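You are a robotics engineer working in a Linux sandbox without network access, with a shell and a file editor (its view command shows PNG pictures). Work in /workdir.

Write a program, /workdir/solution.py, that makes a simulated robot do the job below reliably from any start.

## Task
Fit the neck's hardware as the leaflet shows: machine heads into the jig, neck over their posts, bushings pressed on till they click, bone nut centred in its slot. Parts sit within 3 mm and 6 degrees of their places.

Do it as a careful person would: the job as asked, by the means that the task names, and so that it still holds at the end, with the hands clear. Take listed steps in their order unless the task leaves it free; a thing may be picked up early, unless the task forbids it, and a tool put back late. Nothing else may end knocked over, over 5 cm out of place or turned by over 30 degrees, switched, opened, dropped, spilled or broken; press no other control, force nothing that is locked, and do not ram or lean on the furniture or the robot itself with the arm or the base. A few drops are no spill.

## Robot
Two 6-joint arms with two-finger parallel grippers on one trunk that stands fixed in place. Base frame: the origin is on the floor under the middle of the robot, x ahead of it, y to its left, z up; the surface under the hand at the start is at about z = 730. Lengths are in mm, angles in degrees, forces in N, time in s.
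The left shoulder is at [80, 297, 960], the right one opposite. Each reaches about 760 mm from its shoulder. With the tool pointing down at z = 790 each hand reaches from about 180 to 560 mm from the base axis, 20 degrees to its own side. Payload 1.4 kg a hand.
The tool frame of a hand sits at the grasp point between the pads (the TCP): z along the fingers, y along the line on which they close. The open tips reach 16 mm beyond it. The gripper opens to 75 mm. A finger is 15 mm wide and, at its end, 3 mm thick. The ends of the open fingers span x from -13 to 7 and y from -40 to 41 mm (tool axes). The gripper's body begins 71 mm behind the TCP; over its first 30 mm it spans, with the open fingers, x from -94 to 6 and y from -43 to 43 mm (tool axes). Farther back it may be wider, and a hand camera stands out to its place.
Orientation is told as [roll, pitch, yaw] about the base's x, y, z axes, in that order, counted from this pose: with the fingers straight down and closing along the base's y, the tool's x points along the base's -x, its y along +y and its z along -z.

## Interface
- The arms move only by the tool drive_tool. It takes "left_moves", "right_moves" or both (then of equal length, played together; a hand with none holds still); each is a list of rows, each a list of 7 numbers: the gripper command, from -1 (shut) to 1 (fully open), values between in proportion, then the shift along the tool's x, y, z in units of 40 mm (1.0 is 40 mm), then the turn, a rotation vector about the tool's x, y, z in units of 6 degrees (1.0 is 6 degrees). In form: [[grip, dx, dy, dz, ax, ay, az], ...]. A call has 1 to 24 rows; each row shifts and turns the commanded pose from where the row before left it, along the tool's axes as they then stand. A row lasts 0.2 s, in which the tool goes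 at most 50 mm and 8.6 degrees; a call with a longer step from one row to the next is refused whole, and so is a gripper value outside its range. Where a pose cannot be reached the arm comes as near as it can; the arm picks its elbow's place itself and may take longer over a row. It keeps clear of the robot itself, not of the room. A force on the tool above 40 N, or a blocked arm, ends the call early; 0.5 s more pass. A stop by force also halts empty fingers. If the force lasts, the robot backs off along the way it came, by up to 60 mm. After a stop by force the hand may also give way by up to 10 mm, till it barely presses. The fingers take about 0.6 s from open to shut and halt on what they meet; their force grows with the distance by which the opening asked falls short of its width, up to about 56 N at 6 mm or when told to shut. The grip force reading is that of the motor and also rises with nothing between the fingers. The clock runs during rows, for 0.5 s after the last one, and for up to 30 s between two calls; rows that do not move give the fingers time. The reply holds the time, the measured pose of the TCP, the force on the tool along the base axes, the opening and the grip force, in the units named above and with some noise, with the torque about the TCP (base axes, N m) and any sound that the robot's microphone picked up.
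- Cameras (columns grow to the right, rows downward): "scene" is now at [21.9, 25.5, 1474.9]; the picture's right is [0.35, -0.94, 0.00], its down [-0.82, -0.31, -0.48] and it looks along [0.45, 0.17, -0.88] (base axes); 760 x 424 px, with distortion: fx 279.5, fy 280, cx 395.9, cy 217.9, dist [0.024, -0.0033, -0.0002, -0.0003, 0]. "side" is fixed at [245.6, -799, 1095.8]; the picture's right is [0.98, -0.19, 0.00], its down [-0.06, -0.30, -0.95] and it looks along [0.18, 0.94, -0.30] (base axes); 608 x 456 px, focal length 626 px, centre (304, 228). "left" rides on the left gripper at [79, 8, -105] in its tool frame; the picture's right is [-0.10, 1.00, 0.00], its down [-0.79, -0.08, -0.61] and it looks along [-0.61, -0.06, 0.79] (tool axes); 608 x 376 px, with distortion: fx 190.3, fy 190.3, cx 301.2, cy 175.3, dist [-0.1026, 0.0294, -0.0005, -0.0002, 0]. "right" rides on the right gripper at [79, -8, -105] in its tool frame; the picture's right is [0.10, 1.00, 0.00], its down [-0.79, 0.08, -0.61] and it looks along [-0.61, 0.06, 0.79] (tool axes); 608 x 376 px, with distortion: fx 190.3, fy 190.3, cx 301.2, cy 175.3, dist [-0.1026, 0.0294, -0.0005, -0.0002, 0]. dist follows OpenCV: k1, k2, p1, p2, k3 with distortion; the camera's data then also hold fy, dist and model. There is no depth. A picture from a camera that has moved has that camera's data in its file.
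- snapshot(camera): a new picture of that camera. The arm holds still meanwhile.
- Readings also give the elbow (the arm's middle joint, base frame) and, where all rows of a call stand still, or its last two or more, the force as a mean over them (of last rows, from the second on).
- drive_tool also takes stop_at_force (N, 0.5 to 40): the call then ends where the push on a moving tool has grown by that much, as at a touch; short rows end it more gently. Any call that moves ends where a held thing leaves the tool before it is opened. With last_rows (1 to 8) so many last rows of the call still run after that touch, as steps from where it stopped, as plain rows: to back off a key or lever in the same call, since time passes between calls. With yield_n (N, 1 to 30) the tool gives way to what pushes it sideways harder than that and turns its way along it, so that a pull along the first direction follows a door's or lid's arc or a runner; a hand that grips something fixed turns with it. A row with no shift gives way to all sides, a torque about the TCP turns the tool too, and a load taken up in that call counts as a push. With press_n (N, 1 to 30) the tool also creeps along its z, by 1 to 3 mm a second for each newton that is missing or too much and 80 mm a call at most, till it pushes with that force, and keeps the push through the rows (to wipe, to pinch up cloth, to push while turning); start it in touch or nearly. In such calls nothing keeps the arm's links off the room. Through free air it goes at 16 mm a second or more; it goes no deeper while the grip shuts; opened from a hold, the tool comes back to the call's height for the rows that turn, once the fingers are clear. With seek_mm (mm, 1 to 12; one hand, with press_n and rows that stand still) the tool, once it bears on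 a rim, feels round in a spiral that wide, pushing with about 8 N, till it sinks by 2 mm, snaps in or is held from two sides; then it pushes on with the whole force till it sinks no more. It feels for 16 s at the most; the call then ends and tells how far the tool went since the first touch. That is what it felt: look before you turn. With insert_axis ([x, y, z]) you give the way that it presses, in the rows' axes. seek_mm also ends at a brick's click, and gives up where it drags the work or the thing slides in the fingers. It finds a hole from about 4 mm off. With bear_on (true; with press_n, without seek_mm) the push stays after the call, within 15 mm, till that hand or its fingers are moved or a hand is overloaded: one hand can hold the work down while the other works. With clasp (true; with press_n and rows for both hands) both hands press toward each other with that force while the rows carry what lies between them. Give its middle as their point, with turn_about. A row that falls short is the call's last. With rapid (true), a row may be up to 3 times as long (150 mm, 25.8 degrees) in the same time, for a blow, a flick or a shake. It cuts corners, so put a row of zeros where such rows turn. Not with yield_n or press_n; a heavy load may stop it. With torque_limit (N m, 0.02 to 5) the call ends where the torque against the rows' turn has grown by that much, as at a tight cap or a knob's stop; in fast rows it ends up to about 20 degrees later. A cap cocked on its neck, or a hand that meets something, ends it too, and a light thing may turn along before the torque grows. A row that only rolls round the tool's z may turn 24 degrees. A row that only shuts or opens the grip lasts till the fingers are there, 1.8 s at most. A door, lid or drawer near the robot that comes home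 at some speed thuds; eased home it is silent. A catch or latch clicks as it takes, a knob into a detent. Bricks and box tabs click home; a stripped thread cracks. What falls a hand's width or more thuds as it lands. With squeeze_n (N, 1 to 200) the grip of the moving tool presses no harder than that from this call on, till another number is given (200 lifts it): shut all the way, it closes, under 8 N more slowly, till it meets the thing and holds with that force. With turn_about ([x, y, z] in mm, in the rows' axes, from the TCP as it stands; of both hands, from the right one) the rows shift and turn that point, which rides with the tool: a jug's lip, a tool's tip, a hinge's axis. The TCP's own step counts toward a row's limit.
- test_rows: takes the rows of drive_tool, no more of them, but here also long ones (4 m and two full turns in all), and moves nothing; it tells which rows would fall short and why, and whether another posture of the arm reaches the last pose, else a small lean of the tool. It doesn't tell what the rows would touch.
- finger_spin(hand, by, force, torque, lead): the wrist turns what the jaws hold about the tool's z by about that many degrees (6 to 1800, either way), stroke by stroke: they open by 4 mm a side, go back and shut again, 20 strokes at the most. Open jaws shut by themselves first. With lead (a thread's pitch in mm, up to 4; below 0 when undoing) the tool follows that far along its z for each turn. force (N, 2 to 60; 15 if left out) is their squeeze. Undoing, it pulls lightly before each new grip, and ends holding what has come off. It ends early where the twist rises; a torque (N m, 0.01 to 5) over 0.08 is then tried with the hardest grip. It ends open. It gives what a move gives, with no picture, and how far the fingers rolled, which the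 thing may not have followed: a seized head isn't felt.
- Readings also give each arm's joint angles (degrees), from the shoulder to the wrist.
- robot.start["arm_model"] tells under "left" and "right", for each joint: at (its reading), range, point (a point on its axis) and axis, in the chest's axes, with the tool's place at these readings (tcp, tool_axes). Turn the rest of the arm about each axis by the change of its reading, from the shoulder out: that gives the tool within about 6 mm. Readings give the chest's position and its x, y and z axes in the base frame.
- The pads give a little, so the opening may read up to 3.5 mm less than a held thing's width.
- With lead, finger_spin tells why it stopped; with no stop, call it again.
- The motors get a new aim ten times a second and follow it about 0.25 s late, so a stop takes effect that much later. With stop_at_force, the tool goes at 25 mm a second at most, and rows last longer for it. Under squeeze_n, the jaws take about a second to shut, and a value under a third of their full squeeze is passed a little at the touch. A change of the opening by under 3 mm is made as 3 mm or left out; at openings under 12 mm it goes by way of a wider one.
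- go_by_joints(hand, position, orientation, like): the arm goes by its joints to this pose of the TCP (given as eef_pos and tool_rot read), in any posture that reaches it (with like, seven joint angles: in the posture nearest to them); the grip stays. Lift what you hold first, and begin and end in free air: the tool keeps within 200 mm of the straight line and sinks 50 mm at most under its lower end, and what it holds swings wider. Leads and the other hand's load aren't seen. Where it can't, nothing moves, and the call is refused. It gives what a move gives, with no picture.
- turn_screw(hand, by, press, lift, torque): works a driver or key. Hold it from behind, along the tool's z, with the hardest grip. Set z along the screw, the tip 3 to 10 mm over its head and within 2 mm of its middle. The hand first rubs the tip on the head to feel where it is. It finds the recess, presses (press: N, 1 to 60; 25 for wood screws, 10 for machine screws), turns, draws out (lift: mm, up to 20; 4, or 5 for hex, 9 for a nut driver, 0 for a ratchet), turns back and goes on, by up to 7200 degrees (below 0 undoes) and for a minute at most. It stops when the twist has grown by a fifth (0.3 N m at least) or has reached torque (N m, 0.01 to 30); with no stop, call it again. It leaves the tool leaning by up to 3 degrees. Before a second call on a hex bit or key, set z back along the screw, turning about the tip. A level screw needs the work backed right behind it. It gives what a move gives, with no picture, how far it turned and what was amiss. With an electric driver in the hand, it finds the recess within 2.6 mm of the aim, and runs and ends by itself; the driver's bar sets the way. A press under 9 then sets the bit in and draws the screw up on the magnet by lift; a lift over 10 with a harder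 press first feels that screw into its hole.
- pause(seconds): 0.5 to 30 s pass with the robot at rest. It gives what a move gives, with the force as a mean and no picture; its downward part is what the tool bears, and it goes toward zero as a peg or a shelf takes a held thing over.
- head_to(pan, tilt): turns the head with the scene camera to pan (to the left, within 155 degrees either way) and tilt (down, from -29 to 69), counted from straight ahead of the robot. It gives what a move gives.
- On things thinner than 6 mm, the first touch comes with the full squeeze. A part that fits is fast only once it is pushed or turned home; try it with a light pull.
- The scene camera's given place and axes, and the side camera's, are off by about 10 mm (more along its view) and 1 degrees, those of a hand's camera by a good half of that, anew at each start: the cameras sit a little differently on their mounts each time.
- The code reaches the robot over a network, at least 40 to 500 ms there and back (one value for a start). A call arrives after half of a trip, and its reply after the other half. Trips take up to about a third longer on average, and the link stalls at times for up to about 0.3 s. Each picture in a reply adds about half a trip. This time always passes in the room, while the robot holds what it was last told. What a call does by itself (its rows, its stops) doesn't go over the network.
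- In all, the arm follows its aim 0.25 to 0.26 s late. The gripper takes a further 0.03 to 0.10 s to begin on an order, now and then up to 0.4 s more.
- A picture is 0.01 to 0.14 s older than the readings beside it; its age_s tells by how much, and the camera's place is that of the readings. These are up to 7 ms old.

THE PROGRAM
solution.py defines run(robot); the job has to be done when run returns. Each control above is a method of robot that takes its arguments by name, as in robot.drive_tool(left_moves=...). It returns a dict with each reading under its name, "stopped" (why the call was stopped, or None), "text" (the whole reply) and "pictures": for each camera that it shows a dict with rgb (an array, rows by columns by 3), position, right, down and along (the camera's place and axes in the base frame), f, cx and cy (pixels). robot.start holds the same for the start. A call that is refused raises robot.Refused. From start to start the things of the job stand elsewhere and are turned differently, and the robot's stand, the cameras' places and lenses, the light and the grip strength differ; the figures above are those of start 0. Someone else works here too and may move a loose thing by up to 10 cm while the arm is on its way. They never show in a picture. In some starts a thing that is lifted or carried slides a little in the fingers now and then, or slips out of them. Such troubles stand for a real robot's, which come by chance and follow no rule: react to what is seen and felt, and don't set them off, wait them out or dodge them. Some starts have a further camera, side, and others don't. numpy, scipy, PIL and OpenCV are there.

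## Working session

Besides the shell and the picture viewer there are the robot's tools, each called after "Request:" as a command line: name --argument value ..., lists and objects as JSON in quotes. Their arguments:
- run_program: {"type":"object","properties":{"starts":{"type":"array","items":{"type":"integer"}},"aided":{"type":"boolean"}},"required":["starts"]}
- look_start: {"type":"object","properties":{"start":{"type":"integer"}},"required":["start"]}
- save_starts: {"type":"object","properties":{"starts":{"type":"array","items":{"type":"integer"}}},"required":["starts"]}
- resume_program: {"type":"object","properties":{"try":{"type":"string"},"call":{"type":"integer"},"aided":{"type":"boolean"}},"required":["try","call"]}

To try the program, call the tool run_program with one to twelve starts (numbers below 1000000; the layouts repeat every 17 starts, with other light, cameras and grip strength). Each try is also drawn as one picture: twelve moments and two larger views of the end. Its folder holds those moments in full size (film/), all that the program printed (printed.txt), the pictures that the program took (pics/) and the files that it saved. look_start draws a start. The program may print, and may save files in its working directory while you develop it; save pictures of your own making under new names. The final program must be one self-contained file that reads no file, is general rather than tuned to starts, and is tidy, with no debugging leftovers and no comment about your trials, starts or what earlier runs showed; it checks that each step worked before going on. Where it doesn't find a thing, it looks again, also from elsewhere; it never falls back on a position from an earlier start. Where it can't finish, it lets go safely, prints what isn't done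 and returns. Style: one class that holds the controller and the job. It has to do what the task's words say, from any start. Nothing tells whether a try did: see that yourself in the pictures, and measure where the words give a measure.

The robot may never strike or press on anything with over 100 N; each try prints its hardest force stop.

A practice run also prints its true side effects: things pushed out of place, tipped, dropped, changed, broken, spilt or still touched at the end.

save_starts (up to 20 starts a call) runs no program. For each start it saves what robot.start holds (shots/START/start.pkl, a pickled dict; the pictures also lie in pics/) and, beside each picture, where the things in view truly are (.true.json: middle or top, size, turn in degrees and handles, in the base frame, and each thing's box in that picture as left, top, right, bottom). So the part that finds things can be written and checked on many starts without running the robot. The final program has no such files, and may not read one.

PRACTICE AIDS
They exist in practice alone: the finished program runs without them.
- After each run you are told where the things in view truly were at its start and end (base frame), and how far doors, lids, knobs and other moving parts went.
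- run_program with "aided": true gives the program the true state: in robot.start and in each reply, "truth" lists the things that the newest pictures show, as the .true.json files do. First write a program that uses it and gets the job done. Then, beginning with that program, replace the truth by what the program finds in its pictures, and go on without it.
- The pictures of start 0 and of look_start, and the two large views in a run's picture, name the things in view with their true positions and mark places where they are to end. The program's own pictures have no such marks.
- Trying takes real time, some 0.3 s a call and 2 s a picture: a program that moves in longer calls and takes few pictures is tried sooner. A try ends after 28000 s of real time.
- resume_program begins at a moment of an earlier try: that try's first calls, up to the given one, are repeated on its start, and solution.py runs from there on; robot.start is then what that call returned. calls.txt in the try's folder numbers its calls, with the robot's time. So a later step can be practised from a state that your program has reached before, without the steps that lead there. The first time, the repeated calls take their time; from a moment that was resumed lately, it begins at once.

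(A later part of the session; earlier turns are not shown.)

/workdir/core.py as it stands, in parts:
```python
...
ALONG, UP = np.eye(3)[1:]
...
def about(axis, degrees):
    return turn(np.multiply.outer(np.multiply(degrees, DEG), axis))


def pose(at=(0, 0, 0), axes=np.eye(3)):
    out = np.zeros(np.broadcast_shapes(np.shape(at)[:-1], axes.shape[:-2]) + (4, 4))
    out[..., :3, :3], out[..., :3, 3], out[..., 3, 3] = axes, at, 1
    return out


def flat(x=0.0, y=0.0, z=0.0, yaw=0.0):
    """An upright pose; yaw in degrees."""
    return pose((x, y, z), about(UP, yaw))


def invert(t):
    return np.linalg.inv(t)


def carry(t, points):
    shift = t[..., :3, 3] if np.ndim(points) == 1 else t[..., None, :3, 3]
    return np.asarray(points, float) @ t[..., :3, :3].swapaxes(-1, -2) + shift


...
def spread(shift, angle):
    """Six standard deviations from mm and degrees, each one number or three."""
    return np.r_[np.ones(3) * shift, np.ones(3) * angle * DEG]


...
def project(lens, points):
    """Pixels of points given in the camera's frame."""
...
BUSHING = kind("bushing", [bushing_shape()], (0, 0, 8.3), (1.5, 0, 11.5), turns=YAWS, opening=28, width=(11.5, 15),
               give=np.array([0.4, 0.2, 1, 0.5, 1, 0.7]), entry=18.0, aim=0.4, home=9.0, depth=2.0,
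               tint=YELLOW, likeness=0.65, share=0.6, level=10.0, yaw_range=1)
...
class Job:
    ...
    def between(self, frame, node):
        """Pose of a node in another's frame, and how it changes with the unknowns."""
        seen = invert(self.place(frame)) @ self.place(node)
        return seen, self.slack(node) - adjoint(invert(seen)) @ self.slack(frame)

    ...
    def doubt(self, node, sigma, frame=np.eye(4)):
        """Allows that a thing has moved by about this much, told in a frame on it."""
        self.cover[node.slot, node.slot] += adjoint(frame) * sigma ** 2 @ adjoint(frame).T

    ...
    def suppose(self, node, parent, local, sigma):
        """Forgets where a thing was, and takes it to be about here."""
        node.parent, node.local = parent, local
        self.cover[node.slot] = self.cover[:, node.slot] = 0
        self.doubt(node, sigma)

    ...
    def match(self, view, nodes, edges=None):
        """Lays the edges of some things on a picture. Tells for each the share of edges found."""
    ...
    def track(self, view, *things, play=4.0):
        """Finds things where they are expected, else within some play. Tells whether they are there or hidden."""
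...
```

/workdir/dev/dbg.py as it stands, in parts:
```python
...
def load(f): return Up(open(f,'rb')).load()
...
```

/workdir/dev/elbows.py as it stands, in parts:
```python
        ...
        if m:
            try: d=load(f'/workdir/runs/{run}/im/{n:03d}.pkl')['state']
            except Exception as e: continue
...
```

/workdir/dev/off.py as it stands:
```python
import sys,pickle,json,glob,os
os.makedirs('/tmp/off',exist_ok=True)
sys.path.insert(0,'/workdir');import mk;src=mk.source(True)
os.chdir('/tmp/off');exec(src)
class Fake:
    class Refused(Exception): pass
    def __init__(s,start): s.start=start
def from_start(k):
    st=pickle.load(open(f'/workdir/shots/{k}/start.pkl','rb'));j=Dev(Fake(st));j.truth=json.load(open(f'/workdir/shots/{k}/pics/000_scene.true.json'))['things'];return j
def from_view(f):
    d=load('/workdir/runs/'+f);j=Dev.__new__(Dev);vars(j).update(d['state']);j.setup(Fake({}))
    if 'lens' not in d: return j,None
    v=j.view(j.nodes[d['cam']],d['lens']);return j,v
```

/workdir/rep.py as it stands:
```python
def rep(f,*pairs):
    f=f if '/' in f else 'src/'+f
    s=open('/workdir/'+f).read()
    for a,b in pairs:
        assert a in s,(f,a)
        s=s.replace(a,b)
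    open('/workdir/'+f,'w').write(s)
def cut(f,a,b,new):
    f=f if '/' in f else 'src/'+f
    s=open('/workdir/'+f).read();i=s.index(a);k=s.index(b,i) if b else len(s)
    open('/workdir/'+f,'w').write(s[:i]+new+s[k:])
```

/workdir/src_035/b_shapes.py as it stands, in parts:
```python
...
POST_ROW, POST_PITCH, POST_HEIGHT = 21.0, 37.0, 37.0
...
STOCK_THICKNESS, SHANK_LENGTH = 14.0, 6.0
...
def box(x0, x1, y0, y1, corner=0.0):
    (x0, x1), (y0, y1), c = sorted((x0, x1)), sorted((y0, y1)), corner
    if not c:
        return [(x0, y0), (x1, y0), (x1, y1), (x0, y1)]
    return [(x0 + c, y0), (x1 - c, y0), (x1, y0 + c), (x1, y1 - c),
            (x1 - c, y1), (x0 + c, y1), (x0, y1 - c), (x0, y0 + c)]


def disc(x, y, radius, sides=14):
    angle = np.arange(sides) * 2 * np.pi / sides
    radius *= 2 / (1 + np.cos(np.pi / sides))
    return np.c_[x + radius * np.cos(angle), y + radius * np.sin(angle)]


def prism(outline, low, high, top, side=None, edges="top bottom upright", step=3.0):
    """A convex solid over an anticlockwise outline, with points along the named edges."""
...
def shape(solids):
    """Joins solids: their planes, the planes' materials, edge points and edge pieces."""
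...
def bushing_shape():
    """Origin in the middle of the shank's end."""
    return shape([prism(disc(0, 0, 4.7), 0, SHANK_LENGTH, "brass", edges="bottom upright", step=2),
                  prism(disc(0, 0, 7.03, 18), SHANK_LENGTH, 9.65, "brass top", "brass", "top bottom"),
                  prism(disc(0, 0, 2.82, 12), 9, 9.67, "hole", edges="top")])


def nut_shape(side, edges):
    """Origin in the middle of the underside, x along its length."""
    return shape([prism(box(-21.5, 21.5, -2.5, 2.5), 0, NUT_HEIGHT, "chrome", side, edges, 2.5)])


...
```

```bash
cd /workdir && for s in 0 1 2 5 6 9 10 11 12 13; do echo "$s: $(grep -E 'DROPPED' runs/035_start$s/log.txt | tail -1 | cut -c1-70) | $(grep -E 'LANDED' runs/035_start$s/log.txt | tail -1 | cut -c1-30) | last view $(grep '^VIEW' runs/035_start$s/log.txt | tail -1 | cut -c1-10) $(grep -A1000 -E 'DROPPED' runs/035_start$s/log.txt | grep 'MARK trouble' | tail -2 | tr '\n' ' ')"; done
cat > /tmp/l.py <<'E'
exec(open('/workdir/dev/off.py').read())
for s in (0,5,6,9,10,11,13):
    seen=set()
    for f in sorted(glob.glob(f'/workdir/runs/035_start{s}/im/[0-9]*.pkl'))[-14:]:
        T=load(f)['state']['truth']
        for t in T:
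            if ('bushing' in t['name'] or 'machine' in t['name']) and t['tilt']>30:
                k=(t['name'],tuple(t['centre']),t['tilt'],t['yaw'],tuple(t['size']))
                if k not in seen: seen.add(k);print(s,f[-7:-4],k)
E
python /tmp/l.py
```

```text
0: DROPPED bass12 row 8 [99.9 -241.8 64.9 y0.5 l0.2] | LANDED bass12 view 65 err [-17 | last view VIEW 72 le MARK trouble call=233 t=471.4 MARK trouble call=270 t=546.0 
1: DROPPED nut8 row 11 [45.8 -127.2 74.2 y-3.9 l0.3] | LANDED nut8 view 213 err [ 24. | last view VIEW 246 l MARK trouble call=1117 t=2289.8 MARK trouble call=1131 t=2320.0 
2: DROPPED bush16 row 11 [74.9 -229.8 77.4 y-25.9 l0.4] | LANDED bush16 view 86 err [-26 | last view VIEW 87 ri MARK trouble call=348 t=649.3 MARK trouble call=348 t=649.3 
5: DROPPED bush16 row 13 [74.0 -206.0 79.5 y-30.7 l0.1] | LANDED bush16 view 91 err [-43 | last view VIEW 117 r MARK trouble call=432 t=958.6 MARK trouble call=440 t=974.5 
6: DROPPED bush17 row 11 [94.9 -213.7 80.9 y-26.4 l0.4] | LANDED bush17 view 84 err [-22 | last view VIEW 91 ri MARK trouble call=130 t=269.2 MARK trouble call=288 t=569.6 
9: DROPPED bass11 row 13 [42.9 -248.4 64.8 y-75.4 l5.9] | LANDED bass11 view 54 err [-13 | last view VIEW 61 ri MARK trouble call=122 t=241.6 MARK trouble call=213 t=416.6 
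10: DROPPED bush16 row 4 [-8.9 -6.0 80.8 y-3.1 l0.6] | LANDED bush16 view 102 err [ 3 | last view VIEW 109 l MARK trouble call=319 t=655.7 MARK trouble call=405 t=826.9 
11: DROPPED treb14 row 13 [73.1 -244.7 48.6 y-179.9 l0.6] | LANDED treb14 view 49 err [ -8 | last view VIEW 56 le MARK trouble call=242 t=451.3 
12: DROPPED bush16 row 14 [68.6 -267.7 80.8 y-42.5 l0.4] | LANDED bush16 view 99 err [-48 | last view VIEW 99 ri MARK trouble call=419 t=865.1 MARK trouble call=419 t=865.1 
13: DROPPED bass10 row 12 [-8.8 -324.8 65.4 y-78.7 l11.0] | LANDED bass10 view 47 err [44. | last view VIEW 54 ri MARK trouble call=58 t=126.1 MARK trouble call=189 t=364.0 
0 065 ('bass machine head', (400.0, -75.0, 750.0), 90, -164.0, (24.0, 50.0, 37.0))
5 104 ('brass bushing', (490.0, -45.0, 744.0), 180, -28.0, (15.0, 15.0, 10.0))
6 084 ('brass bushing', (498.0, -51.0, 746.0), 90, -70.0, (15.0, 15.0, 10.0))
9 054 ('bass machine head', (400.0, -156.0, 750.0), 90, -70.0, (24.0, 50.0, 37.0))
10 102 ('brass bushing', (498.0, 175.0, 745.0), 77, 54.0, (15.0, 15.0, 10.0))
11 044 ('bass machine head', (517.0, -141.0, 784.0), 45, 89.0, (24.0, 50.0, 37.0))
11 045 ('bass machine head', (482.0, -143.0, 767.0), 41, 86.0, (24.0, 50.0, 37.0))
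11 046 ('bass machine head', (482.0, -143.0, 767.0), 40, 86.0, (24.0, 50.0, 37.0))
11 049 ('treble machine head', (510.0, -133.0, 778.0), 89, -6.0, (24.0, 50.0, 37.0))
11 049 ('bass machine head', (475.0, -143.0, 765.0), 31, 85.0, (24.0, 50.0, 37.0))
13 047 ('bass machine head', (445.0, -246.0, 750.0), 90, -84.0, (24.0, 50.0, 37.0))
```

```bash
cd /workdir && python dev/zoom.py v/a.png 035_start0:machine:400,-75 035_start9:machine:400,-156 035_start13:machine:445,-246 035_start5:bushing:490,-45 035_start6:bushing:498,-51 035_start10:bushing:498,175 | cut -c1-200
```

```text
035_start0:machine:400,-75 ['066', '068', '067', '070'] {'centre': [400.0, -75.0, 750.0], 'yaw': -164.0, 'tilt': 90, 'size': [24.0, 50.0, 37.0], 'foot_top_z': [735.0, 765.0]}
035_start9:machine:400,-156 ['055', '054', '056', '057'] {'centre': [400.0, -156.0, 750.0], 'yaw': -70.0, 'tilt': 90, 'size': [24.0, 50.0, 37.0], 'foot_top_z': [735.0, 765.0]}
035_start13:machine:445,-246 ['047', '048', '052', '051'] {'centre': [445.0, -246.0, 750.0], 'yaw': -84.0, 'tilt': 90, 'size': [24.0, 50.0, 37.0], 'foot_top_z': [735.0, 765.0]}
035_start5:bushing:490,-45 ['095', '107', '100', '092'] {'centre': [490.0, -45.0, 744.0], 'yaw': -28.0, 'tilt': 180, 'size': [15.0, 15.0, 10.0], 'foot_top_z': [739.0, 749.0]}
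035_start6:bushing:498,-51 ['086', '084', '085', '087'] {'centre': [498.0, -51.0, 746.0], 'yaw': -70.0, 'tilt': 90, 'size': [15.0, 15.0, 10.0], 'foot_top_z': [739.0, 754.0]}
035_start10:bushing:498,175 ['105', '108', '102', '103'] {'centre': [498.0, 175.0, 745.0], 'yaw': 54.0, 'tilt': 77, 'size': [15.0, 15.0, 10.0], 'foot_top_z': [735.0, 756.0]}
```

View /workdir/v/a.png

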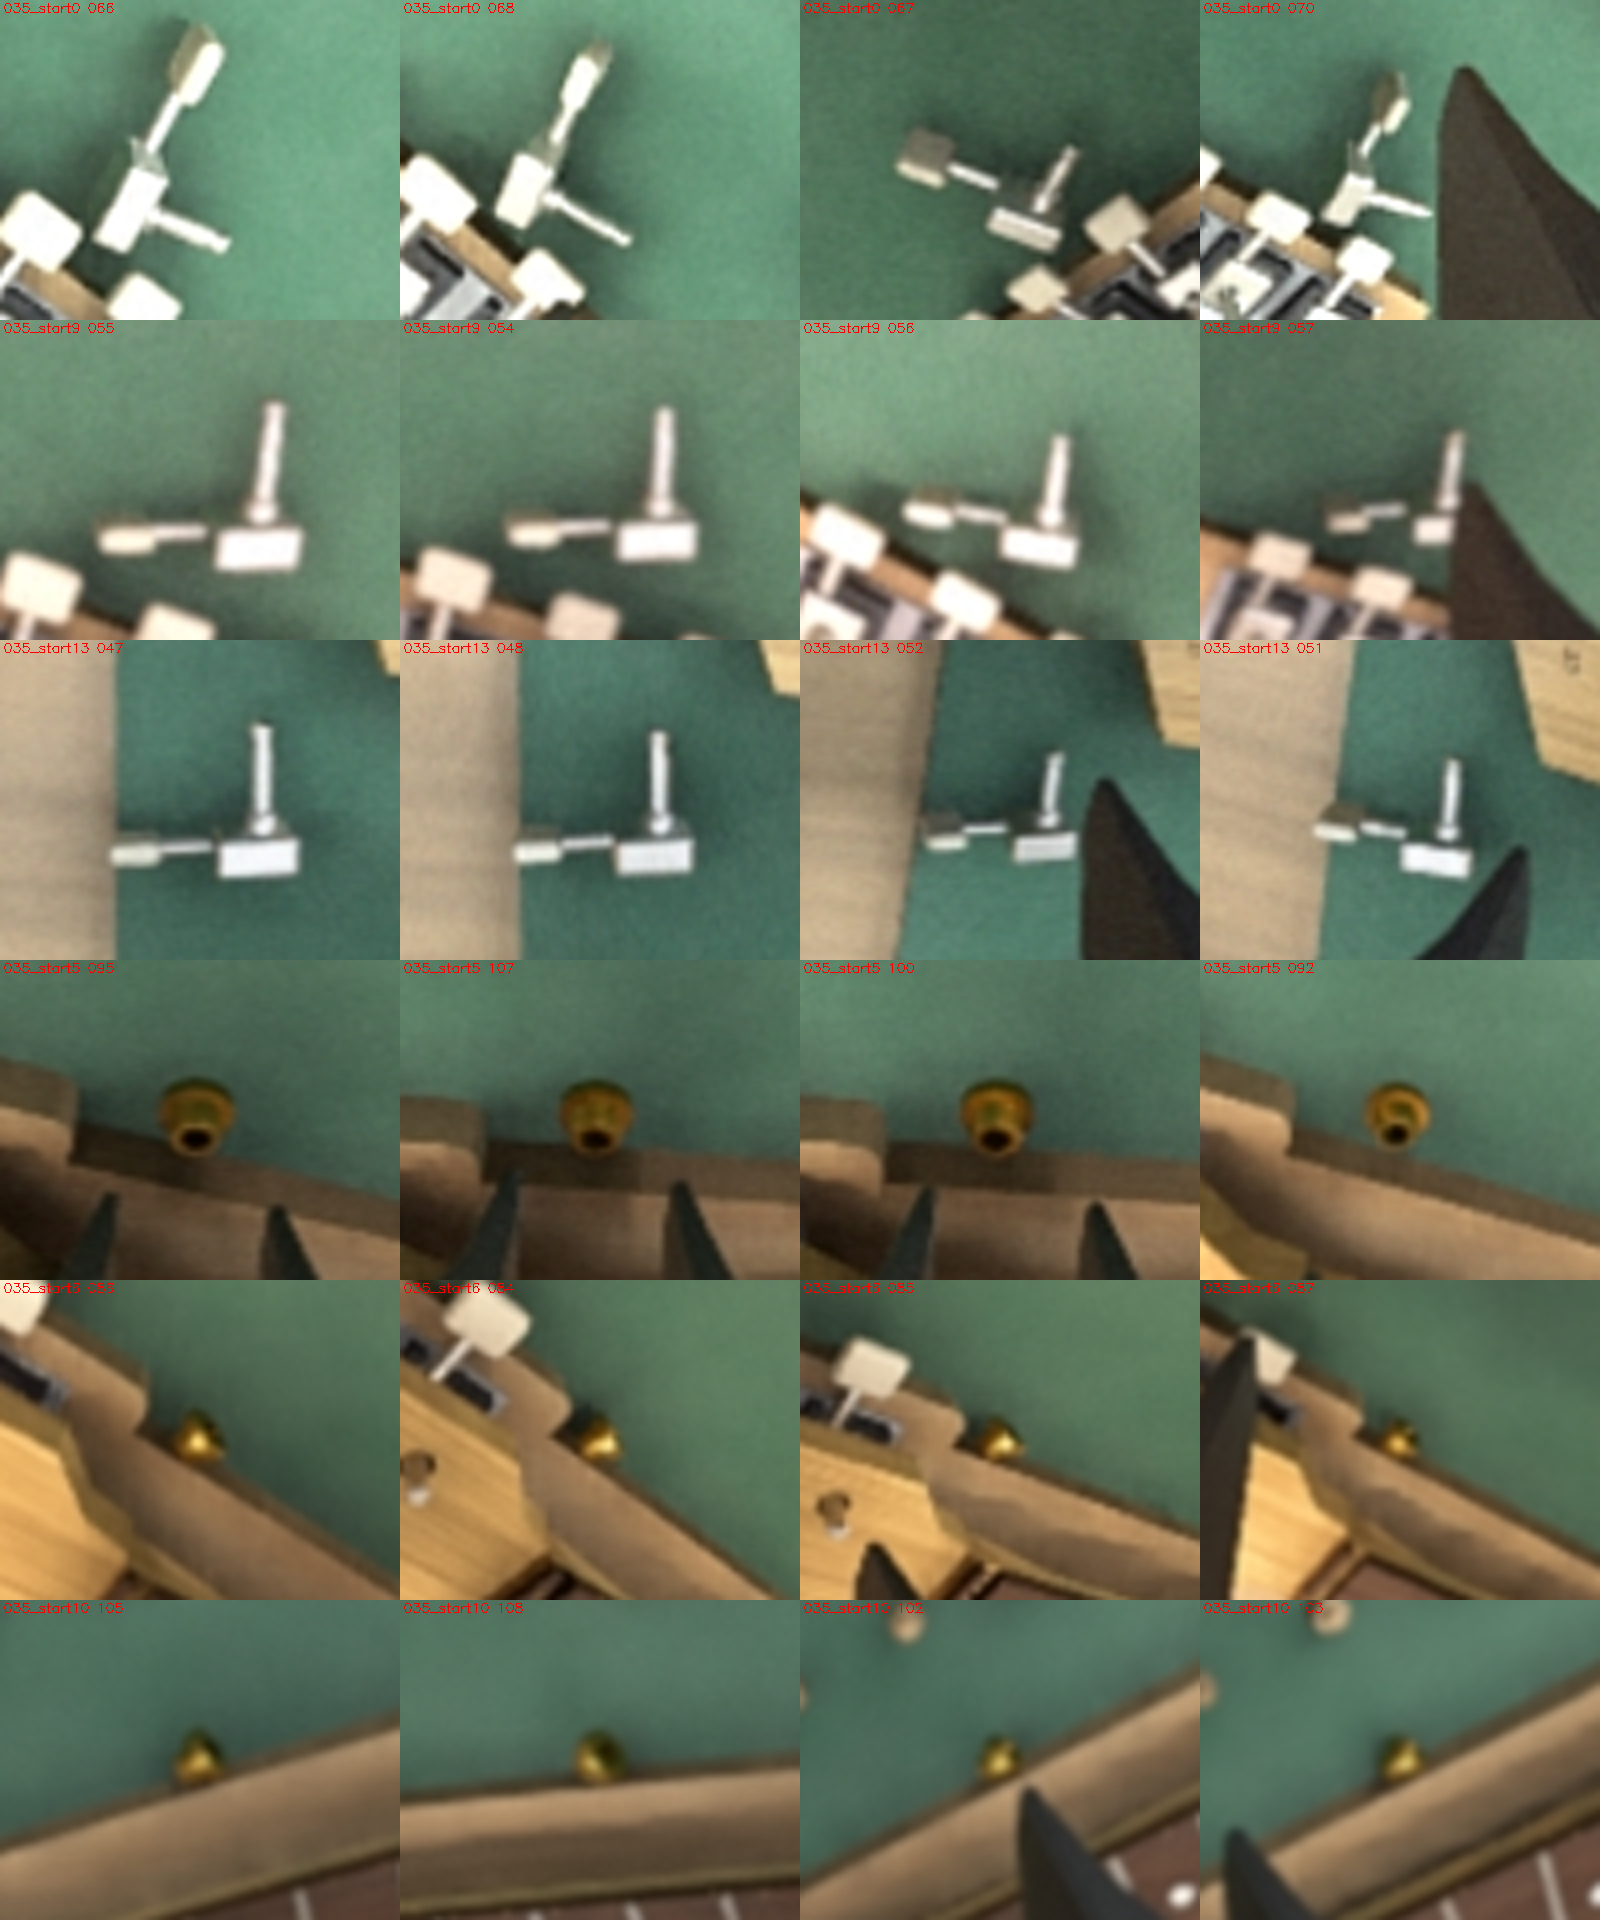

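```bash
cd /workdir && for r in 025_start0 026_start25 026_start26 027_start40 027_start44 034_start92 034_start93; do echo == $r; grep -B4 -A9 "left the tool" runs/$r/log.txt | grep -v "match\|trim" | cut -c1-170 | head -9; grep -A200 "left the tool" runs/$r/log.txt | grep "choose.*True" | head -1 | cut -c1-170; done
```

```text
== 025_start0
    moved 11 short [-0.02 -0.   -0.04  0.09 -0.08 -0.  ] [-0.1 -0.1  0.1] F [0.5, -0.2, 1.1]
   in hand nut8 [-0.35 -0.47 -0.1 ]
    fingers 0 -> 3.6
   !! stopped in row 7 (left hand): the held thing left the tool; the commanded pose is now the measured one ['stopped in row 7 (left hand): the held thing left the tool;
TROUBLE the left arm was stopped: None call 464 view 115
MARK trouble call=464 t=856.9
   release nut8 on boar5 [-19.8 119.6 29.4 y-0.1 l0.6] w 0.0
    fingers 22 -> 22.0
    moved 6 short [ 0.06  0.24 -0.02  0.13  0.1  -0.02] [-0.9  0.1 -1.2] F [0.3, 0.0, -0.3]
   choose nut8 True [-13.8 119.8 0.0 y-0.5 l0.0] err [ 2.2 -0.2 -8. ] true bone [378.0, 270.0, 752.0] y-90.0 l0
== 026_start25
    moved 7 short [ 0.02 -0.21  0.09 -0.03  0.01  0.1 ] [ 0.  -0.4  1.6] F [-2.0, 1.9, -0.1]
   in hand bass9 [ 0.47 -0.99  0.19]
    fingers 0 -> 4.4
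   !! stopped in row 9 (left hand): the held thing left the tool; the commanded pose is now the measured one ['stopped in row 9 (left hand): the held thing left the tool;
TROUBLE the left arm was stopped: None call 181 view 40
MARK trouble call=181 t=401.6
   release bass9 on boar5 [-48.5 -352.8 18.9 y-44.8 l1.3] w 0.0
    fingers 32 -> 31.9
    moved 6 short [-0.04  0.21 -0.23  0.4  -0.01 -0.02] [-0.3  0.8 -1.4] F [1.1, -0.1, -0.1]
   choose bass9 True [-53.0 -344.7 -0.1 y-47.7 l0.4] err [0.4 0.2 0.4] true bass [500.0, -108.0, 757.0] y-138.0 l0
== 026_start26
    moved 11 short [ 0.07  0.16  0.11 -0.2  -0.08  0.  ] [-0.6  0.5 -1.1] F [-0.7, -0.4, -0.4]
   in hand bass9 [1.32 0.57 0.8 ]
    fingers 0 -> 4.7
   !! stopped in row 8 (right hand): the held thing left the tool; the commanded pose is now the measured one ['stopped in row 8 (right hand): the held thing left the too
TROUBLE the right arm was stopped: None call 142 view 37
MARK trouble call=142 t=283.3
   release bass9 on boar5 [-49.4 -336.8 21.5 y15.9 l0.7] w 0.0
    fingers 32 -> 31.9
    moved 6 short [ 0.03  0.04  0.38  0.1  -0.03 -0.01] [-3.1 -0.3 -1.7] F [-1.0, -0.1, -0.9]
   choose bass9 True [-49.2 -334.7 -0.0 y14.6 l0.0] err [-0.2  0.4  0.5] true bass [361.0, -233.0, 757.0] y-75.0 l0
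== 027_start40
    fingers 0 -> 3.8
    moved 5 short [ 0.   -0.26  0.45 -0.59  0.01 -0.02] [ 0.2 -0.  -0.1] F [0.3, 0.9, -1.1]
VIEW 116 left t=947.5 call=466 cpu=101 [429.9 222.6 789.6 y0 t10]
   !! stopped in row 17 (left hand): the held thing left the tool; the commanded pose is now the measured one ['stopped in row 17 (left hand): the held thing left the too
TROUBLE the left arm was stopped: None call 468 view 116
MARK trouble call=468 t=953.9
   release nut8 on boar5 [-72.5 -60.1 25.4 y14.9 l0.1] w 0.0
    fingers 22 -> 22.0
    moved 6 short [-0.04  0.06 -0.14  0.12  0.01 -0.02] [0.3 0.1 0.2] F [0.2, -0.8, -1.0]
   choose nut8 True [-71.4 -59.6 -0.0 y14.8 l0.0] err [-0.4 -0.6 -0. ] true bone [373.0, 41.0, 744.0] y-75.0 l0
== 027_start44
VIEW 102 right t=739.9 call=391 cpu=90 [375.8 -1.4 777.1 y45 t20]
      bush16 True [-70.8 -150.3 20.2 y-29.9 l0.0] err [ 0.2 -0.3  0.2] true bras [373.0, 0.0, 764.0] y66.0 l0
   !! stopped in row 6 (right hand): the held thing left the tool; the commanded pose is now the measured one ['stopped in row 6 (right hand): the held thing left the too
TROUBLE the right arm was stopped: None call 393 view 102
MARK trouble call=393 t=743.3
   release bush16 on boar5 [-62.1 -154.8 80.7 y-31.2 l0.4] w 0.0
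    fingers 28 -> 28.0
    moved 6 short [ 0.02 -0.36  0.55 -0.44  0.   -0.02] [-0.6 -0.3  0.2] F [0.9, 0.3, -0.2]
SEARCH [ -62.07 -154.76   80.66]
   choose bush16 True [-64.9 -145.3 0.0 y-0.0 l0.0] err [ 0.1 -0.3  0. ] true bras [379.0, 5.0, 744.0] y67.0 l0
== 034_start92
VIEW 132 left t=1377.6 call=648 cpu=187 [528.9 269.5 786.1 y1 t15]
      bush20 True [-0.3 61.4 26.5 y-0.1 l0.6] err [ 0.6 -0.6  0.5] true bras [543.0, 262.0, 770.0] y90.0 l4
   !! stopped in row 22 (left hand): the held thing left the tool; the commanded pose is now the measured one ['stopped in row 22 (left hand): the held thing left the too
TROUBLE the left arm was stopped: None call 650 view 132
MARK trouble call=650 t=1385.1
   release bush20 on boar5 [-142.6 -149.8 23.2 y-30.0 l0.1] w 0.0
    fingers 28 -> 28.2
    moved 6 short [-0.03  0.27 -0.56  0.54 -0.   -0.02] [ 0.6 -0.2  0.3] F [0.6, -0.3, -0.4]
SEARCH [-142.58 -149.83   23.15]
   choose bush20 True [-148.6 -144.6 -0.0 y0.0 l0.0] err [-0.6  0.4 -0. ] true bras [396.0, 55.0, 744.0] y15.0 l0
== 034_start93
VIEW 42 left t=381.6 call=189 cpu=70 [478.3 -108.1 793.3 y-59 t41]
      bass9 True [-53.3 -352.4 17.4 y-45.1 l1.9] err [-0.7  0.4  0.4] true bass [501.0, -115.0, 775.0] y-135.0 l1
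   !! stopped in row 14 (left hand): the held thing left the tool; the commanded pose is now the measured one ['stopped in row 14 (left hand): the held thing left the too
TROUBLE the left arm was stopped: None call 191 view 42
MARK trouble call=191 t=387.2
   release bass9 on boar5 [75.1 -208.4 60.9 y-4.4 l0.2] w 0.0
    fingers 32 -> 31.9
    moved 6 short [-0.08 -0.98  1.74 -0.69 -0.03 -0.02] [-2.2  2.   0.5] F [1.0, -1.3, 0.4]
SEARCH [  75.15 -208.4    60.94]
```

```bash
cd /workdir && cat > /tmp/e1.py <<'E'
import sys;sys.path.insert(0,'/workdir')
from rep import *
rep('b_shapes.py',('''def nut_shape(side, edges):''','''def fallen_head_shape(side, shaft):
    """Origin under the housing's back, the post toward -x, the key to this side with its shaft at this height."""
    return shape([
        prism(box(-9.3, -0.3, -8.2 * side, 12.1 * side), 0, 18.4, "chrome", "mirror", "top", 2.5),
        prism(box(-POST_HEIGHT, -15, -2, 2), 9.7, 10.7, "chrome", edges="top", step=2.5),
        prism(box(-9, -6.4, 15 * side, 27.2 * side), shaft, shaft + 1, "chrome", edges="top", step=2.5),
        prism(box(-10.2, -5.2, 27.5 * side, 40.5 * side), shaft - 9.3, shaft + 9.3, "ivory", "mirror", "top", 2.5)])


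def fallen_bushing_shape(lean):
    """Origin under the middle, the flange toward -x."""
    form, place = bushing_shape(), pose(axes=about(-ALONG, lean)) @ flat(z=-SHANK_LENGTH)
    place = flat(z=-carry(place, form.corners)[:, 2].min()) @ place
    form.corners, form.skin, form.points = (carry(place, points) for points in (form.corners, form.skin, form.points))
    form.pieces, form.planes = form.pieces @ place[:3, :3].T, form.planes * [1, 1, 1, -1] @ invert(place) * [1, 1, 1, -1]
    return form


def nut_shape(side, edges):'''),
('''prism(disc(0, 0, 2.82, 12), 9, 9.67, "hole", edges="top")])''','''prism(disc(0, 0, 2.82, 12), -0.02, 9.67, "hole", edges="top bottom")])'''))
E
python /tmp/e1.py; cat > dev/ov.py <<'E'
exec(open('/workdir/dev/off.py').read())
def truth_at(j,key,xy):
    T=min([t for t in j.truth if key in t['name']],key=lambda t:np.linalg.norm(t['centre'][:2]-np.array(xy)))
    return T,carry(invert(flat(*j.bc,739)),T['centre'])
def crop(j,v,part,r,size=(60,48),k=6,text=''):
    p=carry(j.between(v.camera,part)[0],part.form.points.mean(0));u=project(v.lens,p)
    im=cv2.resize(cv2.getRectSubPix(np.ascontiguousarray(v.lens['rgb'][...,::-1]),size,tuple(map(float,u))),None,fx=k,fy=k,interpolation=cv2.INTER_CUBIC)
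    if r is not None and r.lesson is not None:
        for q,h in zip(r.pixels,r.hits):
            w=(q-u+(np.array(size)-1)/2+.5)*k;cv2.circle(im,(int(w[0]),int(w[1])),2,(0,0,255) if h>.5 else (255,0,0),-1)
    cv2.putText(im,text,(3,12),0,.45,(0,255,255));return im
def sheet(ims,cols,f='/workdir/v/a.png'):
    while len(ims)%cols: ims.append(ims[0]*0)
    cv2.imwrite(f,np.vstack([np.hstack(ims[i:i+cols]) for i in range(0,len(ims),cols)]))
def big(j,v): j.track(v,*[t for t in(j.board,j.jig,j.neck) if t.found])
E
cat > /tmp/t1.py <<'E'
exec(open('/workdir/dev/ov.py').read())
ims=[]
forms=[fallen_head_shape(s,h) for s in(-1,1) for h in(14.2,)]
for run,xy,views in(('035_start0',(400,-75),(66,68,67,70)),('035_start9',(400,-156),(55,54,56,57)),('035_start13',(445,-246),(47,48,52,51))):
    for n in views:
        j,v=from_view(f'{run}/im/{n:03d}.pkl');big(j,v);T,c=truth_at(j,'machine',xy)
        part=next(h for h in j.heads if not h.found);best=[]
        for f in forms:
            for yaw in range(0,360,15):
                mid=(f.corners.min(0)+f.corners.max(0))/2
                part.form=f;j.suppose(part,j.board,flat(*c[:2],0,yaw)@flat(*-mid[:2]),np.zeros(6));j.doubt(part,spread((2.5,2.5,.2),(.2,.2,7)),pose(f.points.mean(0)))
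                r=j.match(v,[part]);best.append((r.share[0]*r.length[0]**.4,r,f,part.local,yaw))
        sc,r,f,loc,yaw=max(best,key=lambda b:b[0]);part.form=f;part.local=loc
        ims.append(crop(j,v,part,r,(80,64),5,f'{n} {forms.index(f) if 0 else [x is f for x in forms].index(True)} y{yaw} {r.share[0]:.2f} {r.length[0]:.0f}'))
sheet(ims,4)
E
python /tmp/t1.py
```

```text
(no output)
```

View /workdir/v/a.png

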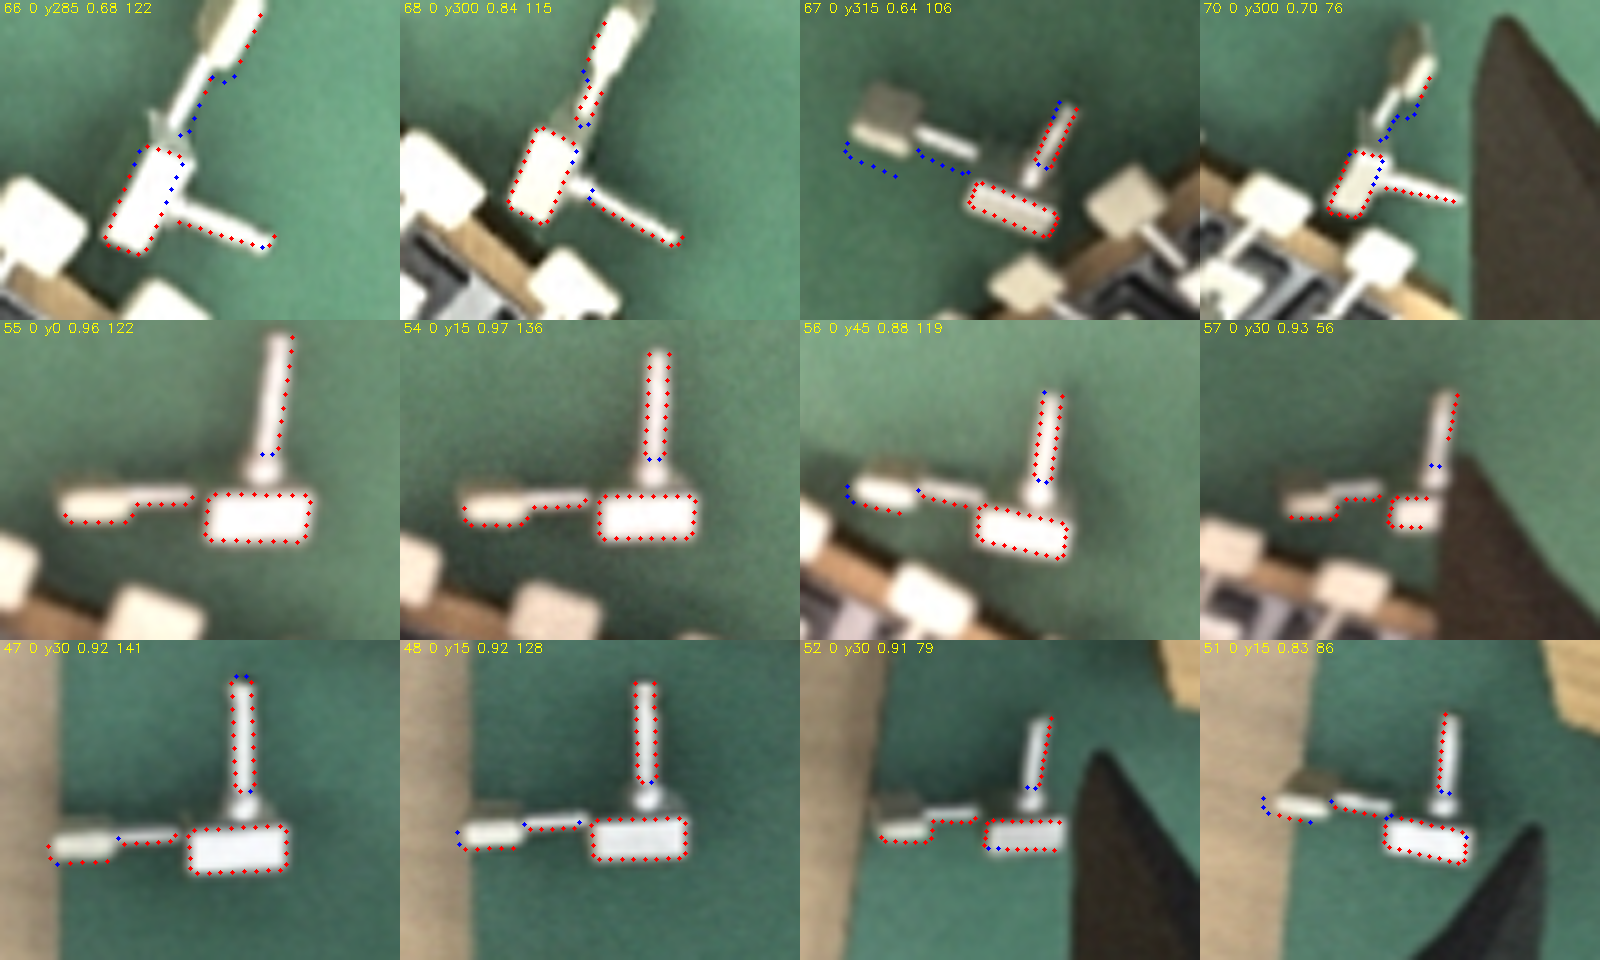

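```bash
cd /workdir && cat > /tmp/t2.py <<'E'
exec(open('/workdir/dev/ov.py').read())
def mk(side,shaft,dx,top):
    return shape([
        prism(box(-9.3, -0.3, -8.2 * side, 12.1 * side), 0, 18.4, "chrome", "mirror", "top", 2.5),
        prism(box(-POST_HEIGHT, -15, -2, 2), 10.5, 10.7, "chrome", edges="top", step=2.5),
        prism(box(dx-1.3, dx+1.3, 15 * side, 27.2 * side), shaft+.8, shaft + 1, "chrome", edges="top", step=2.5),
        prism(box(dx-2.5, dx+2.5, 27.5 * side, 40.5 * side), shaft - 4, shaft + top, "chrome", "mirror", "top", 2.5)])
for run,xy,views,yaw in(('035_start0',(400,-75),(66,68,67,70),287),('035_start9',(400,-156),(55,54,56,57),20),('035_start13',(445,-246),(47,48,52,51),6)):
    V=[]
    for n in views:
        j,v=from_view(f'{run}/im/{n:03d}.pkl');big(j,v);V.append((j,v));T,c=truth_at(j,'machine',xy)
    res=[]
    for shaft in (4,6,8,10,12,14):
      for dx in (-4.8,-6,-7.7):
        f=mk(-1,shaft,dx,9.3);s=[]
        for j,v in V:
            part=next(h for h in j.heads if not h.found);mid=(f.corners.min(0)+f.corners.max(0))/2
            part.form=f;j.suppose(part,j.board,flat(*c[:2],0,yaw)@flat(*-mid[:2]),np.zeros(6));j.doubt(part,spread((2.5,2.5,.2),(.2,.2,5)),pose(f.points.mean(0)))
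            s.append(j.match(v,[part]).share[0])
        res.append((round(np.mean(s),3),shaft,dx,np.round(s,2)))
    print(run);[print('  ',*r) for r in sorted(res,key=lambda r:-r[0])[:4]]
E
python /tmp/t2.py
```

```text
035_start0
   0.914 8 -6 [0.89 0.93 0.89 0.95]
   0.894 6 -6 [0.89 0.85 0.92 0.91]
   0.872 8 -4.8 [0.84 0.85 0.86 0.94]
   0.869 6 -7.7 [0.85 0.85 0.84 0.93]
035_start9
   0.944 6 -6 [0.95 0.98 0.92 0.93]
   0.937 10 -7.7 [0.95 0.96 0.93 0.91]
   0.93 8 -7.7 [0.94 0.91 0.94 0.93]
   0.928 8 -6 [0.93 0.96 0.93 0.89]
035_start13
   0.955 10 -7.7 [0.94 0.96 0.96 0.96]
   0.947 8 -6 [0.94 0.92 0.97 0.96]
   0.946 6 -6 [0.94 0.94 0.95 0.96]
   0.937 6 -4.8 [0.93 0.94 0.95 0.93]
```

```bash
cd /workdir && cat > /tmp/e2.py <<'E'
import sys;sys.path.insert(0,'/workdir')
from rep import *
cut('b_shapes.py','def fallen_head_shape','def nut_shape','''def fallen_head_shape(side, shaft):
    """A head on its side: the post toward -x, the key to this side of y, and its shaft at this height."""
    return shape([
        prism(box(-9.3, -0.3, -8.2 * side, 12.1 * side), 0, 18.4, "chrome", "mirror", "top", 2.5),
        prism(box(-POST_HEIGHT, -15, -2, 2), 10.5, 10.7, "chrome", edges="top", step=2.5),
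        prism(box(-7.5, -4.9, 15 * side, 27.2 * side), shaft + 0.8, shaft + 1, "chrome", edges="top", step=2.5),
        prism(box(-8.7, -3.7, 27.5 * side, 40.5 * side), shaft - 4, shaft + 9.3, "chrome", "mirror", "top", 2.5)])


def fallen_bushing_shape(lean):
    """A bushing that leans by so many degrees toward -x, with the origin under its middle."""
    form, place = bushing_shape(), pose(axes=about(-ALONG, lean)) @ flat(z=-SHANK_LENGTH)
    place = flat(z=-carry(place, form.corners)[:, 2].min()) @ place
    form.corners, form.skin, form.points = (carry(place, points) for points in (form.corners, form.skin, form.points))
    form.pieces = form.pieces @ place[:3, :3].T
    form.planes = (form.planes * [1, 1, 1, -1]) @ invert(place) * [1, 1, 1, -1]
    return form


''')
E
python /tmp/e2.py; cat > /tmp/t3.py <<'E'
exec(open('/workdir/dev/ov.py').read())
ims=[]
forms=[(BUSHING.forms[0],0,'up'),(fallen_bushing_shape(180),0,'down')]+[(f,y,f'side{y}') for f in [fallen_bushing_shape(82)] for y in range(0,360,30)]
def test(run,xy,views):
    for n in views:
        j,v=from_view(f'{run}/im/{n:03d}.pkl');big(j,v)
        try: T,c=truth_at(j,'bushing',xy);assert np.linalg.norm(T['centre'][:2]-np.array(xy))<5
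        except Exception: c=carry(invert(flat(*j.bc,739)),(*xy,744));T=dict(tilt=-1,yaw=0)
        part=min(j.bushings,key=lambda b:np.linalg.norm(j.between(j.board,b)[0][:3,3]-c)*b.found);best=[]
        for f,yaw,name in forms:
            part.form=f;j.suppose(part,j.board,flat(*c[:2]+[1,-1],0 if c[2]<9 else 8,yaw),np.zeros(6));j.doubt(part,spread((2,2,.2),(.2,.2,12*('side' in name))),pose(f.points.mean(0)))
            r=j.match(v,[part]);best.append((r.share[0]*r.length[0]**.4,r,f,part.local,name))
        best.sort(key=lambda b:-b[0]);eye=j.between(part,v.camera)[0][:3,3]
        print(run,n,'true',T['tilt'],T['yaw'],'d%.0f a%.0f'%(np.linalg.norm(eye),np.degrees(np.arccos(eye[2]/np.linalg.norm(eye)))),*[f'{b[4]}:{b[1].share[0]:.2f}/{b[1].length[0]:.0f}' for b in best[:4]],'|',*[f'{b[4]}:{b[1].share[0]:.2f}/{b[1].length[0]:.0f}' for b in best if b[4] in('up','down')])
        sc,r,f,loc,name=best[0];part.form=f;part.local=loc
        ims.append(crop(j,v,part,r,(40,32),8,f'{n} {name} {r.share[0]:.2f} {r.length[0]:.0f}'))
test('035_start5',(490,-45),(91,92,94,95,100))
test('035_start6',(498,-51),(84,85,86,87,88))
test('035_start10',(498,175),(102,103,105,108,104))
test('037_start100',(544,232),(79,80,81,82,84))
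sheet(ims,5)
E
python /tmp/t3.py
```

```text
035_start5 91 true 180 -28.0 d255 a35 side90:0.84/31 up:0.76/33 down:0.74/32 side120:0.73/31 | up:0.76/33 down:0.74/32
035_start5 92 true 180 -28.0 d185 a40 down:0.91/40 side0:0.64/39 side30:0.58/41 side330:0.57/40 | down:0.91/40 up:0.47/40
035_start5 94 true 180 -28.0 d188 a39 down:0.94/40 side30:0.54/42 side0:0.53/39 side60:0.47/43 | down:0.94/40 up:0.44/37
035_start5 95 true 180 -28.0 d155 a47 down:0.89/44 up:0.44/47 side0:0.37/48 side30:0.36/49 | down:0.89/44 up:0.44/47
035_start5 100 true 180 -28.0 d155 a47 down:0.88/45 up:0.53/47 side0:0.47/46 side30:0.46/46 | down:0.88/45 up:0.53/47
035_start6 84 true 90 -70.0 d250 a39 side30:0.39/25 side180:0.44/17 side150:0.46/14 side240:0.36/18 | up:0.29/29 down:0.15/23
035_start6 85 true 90 -70.0 d273 a41 side300:0.58/16 side150:0.56/14 side120:0.41/21 side90:0.35/26 | down:0.28/21 up:0.21/25
035_start6 86 true 90 -70.0 d226 a30 down:0.51/24 side120:0.67/10 side90:0.33/28 side210:0.35/21 | down:0.51/24 up:0.20/29
035_start6 87 true 90 -70.0 d284 a38 side90:0.58/16 side120:0.63/10 side270:0.59/11 side60:0.37/24 | down:0.37/17 up:0.26/20
035_start6 88 true 90 -70.0 d332 a46 up:0.00/0 down:0.00/0 side0:0.00/0 side30:0.00/0 | up:0.00/0 down:0.00/0
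035_start10 102 true 77 54.0 d255 a30 side270:0.58/11 down:0.45/21 side300:0.37/26 side150:0.46/15 | down:0.45/21 up:0.31/21
035_start10 103 true 77 54.0 d269 a35 side300:0.53/17 down:0.48/21 side150:0.50/11 side330:0.33/29 | down:0.48/21 up:0.40/18
035_start10 105 true 77 54.0 d226 a24 down:0.53/21 side120:0.54/16 up:0.44/22 side60:0.35/28 | down:0.53/21 up:0.44/22
035_start10 108 true 77 54.0 d253 a36 down:0.37/30 side60:0.48/13 up:0.33/33 side300:0.32/30 | down:0.37/30 up:0.33/33
035_start10 104 true 77 54.0 d272 a34 side240:0.75/7 side270:0.53/15 side60:0.53/12 down:0.45/17 | down:0.45/17 up:0.20/23
037_start100 79 true 0 90.0 d167 a55 up:0.62/40 side180:0.44/45 side150:0.37/44 down:0.38/40 | up:0.62/40 down:0.38/40
037_start100 80 true 0 90.0 d136 a67 up:0.38/42 down:0.32/30 side150:0.22/47 side240:0.26/29 | up:0.38/42 down:0.32/30
037_start100 81 true 0 90.0 d228 a32 up:0.83/36 down:0.49/35 side60:0.65/15 side180:0.55/23 | up:0.83/36 down:0.49/35
037_start100 82 true 0 90.0 d165 a54 up:0.62/42 side0:0.55/47 side180:0.47/45 side150:0.43/46 | up:0.62/42 down:0.35/41
037_start100 84 true 0 90.0 d226 a32 up:0.88/36 down:0.49/35 side180:0.58/23 side60:0.66/15 | up:0.88/36 down:0.49/35
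```

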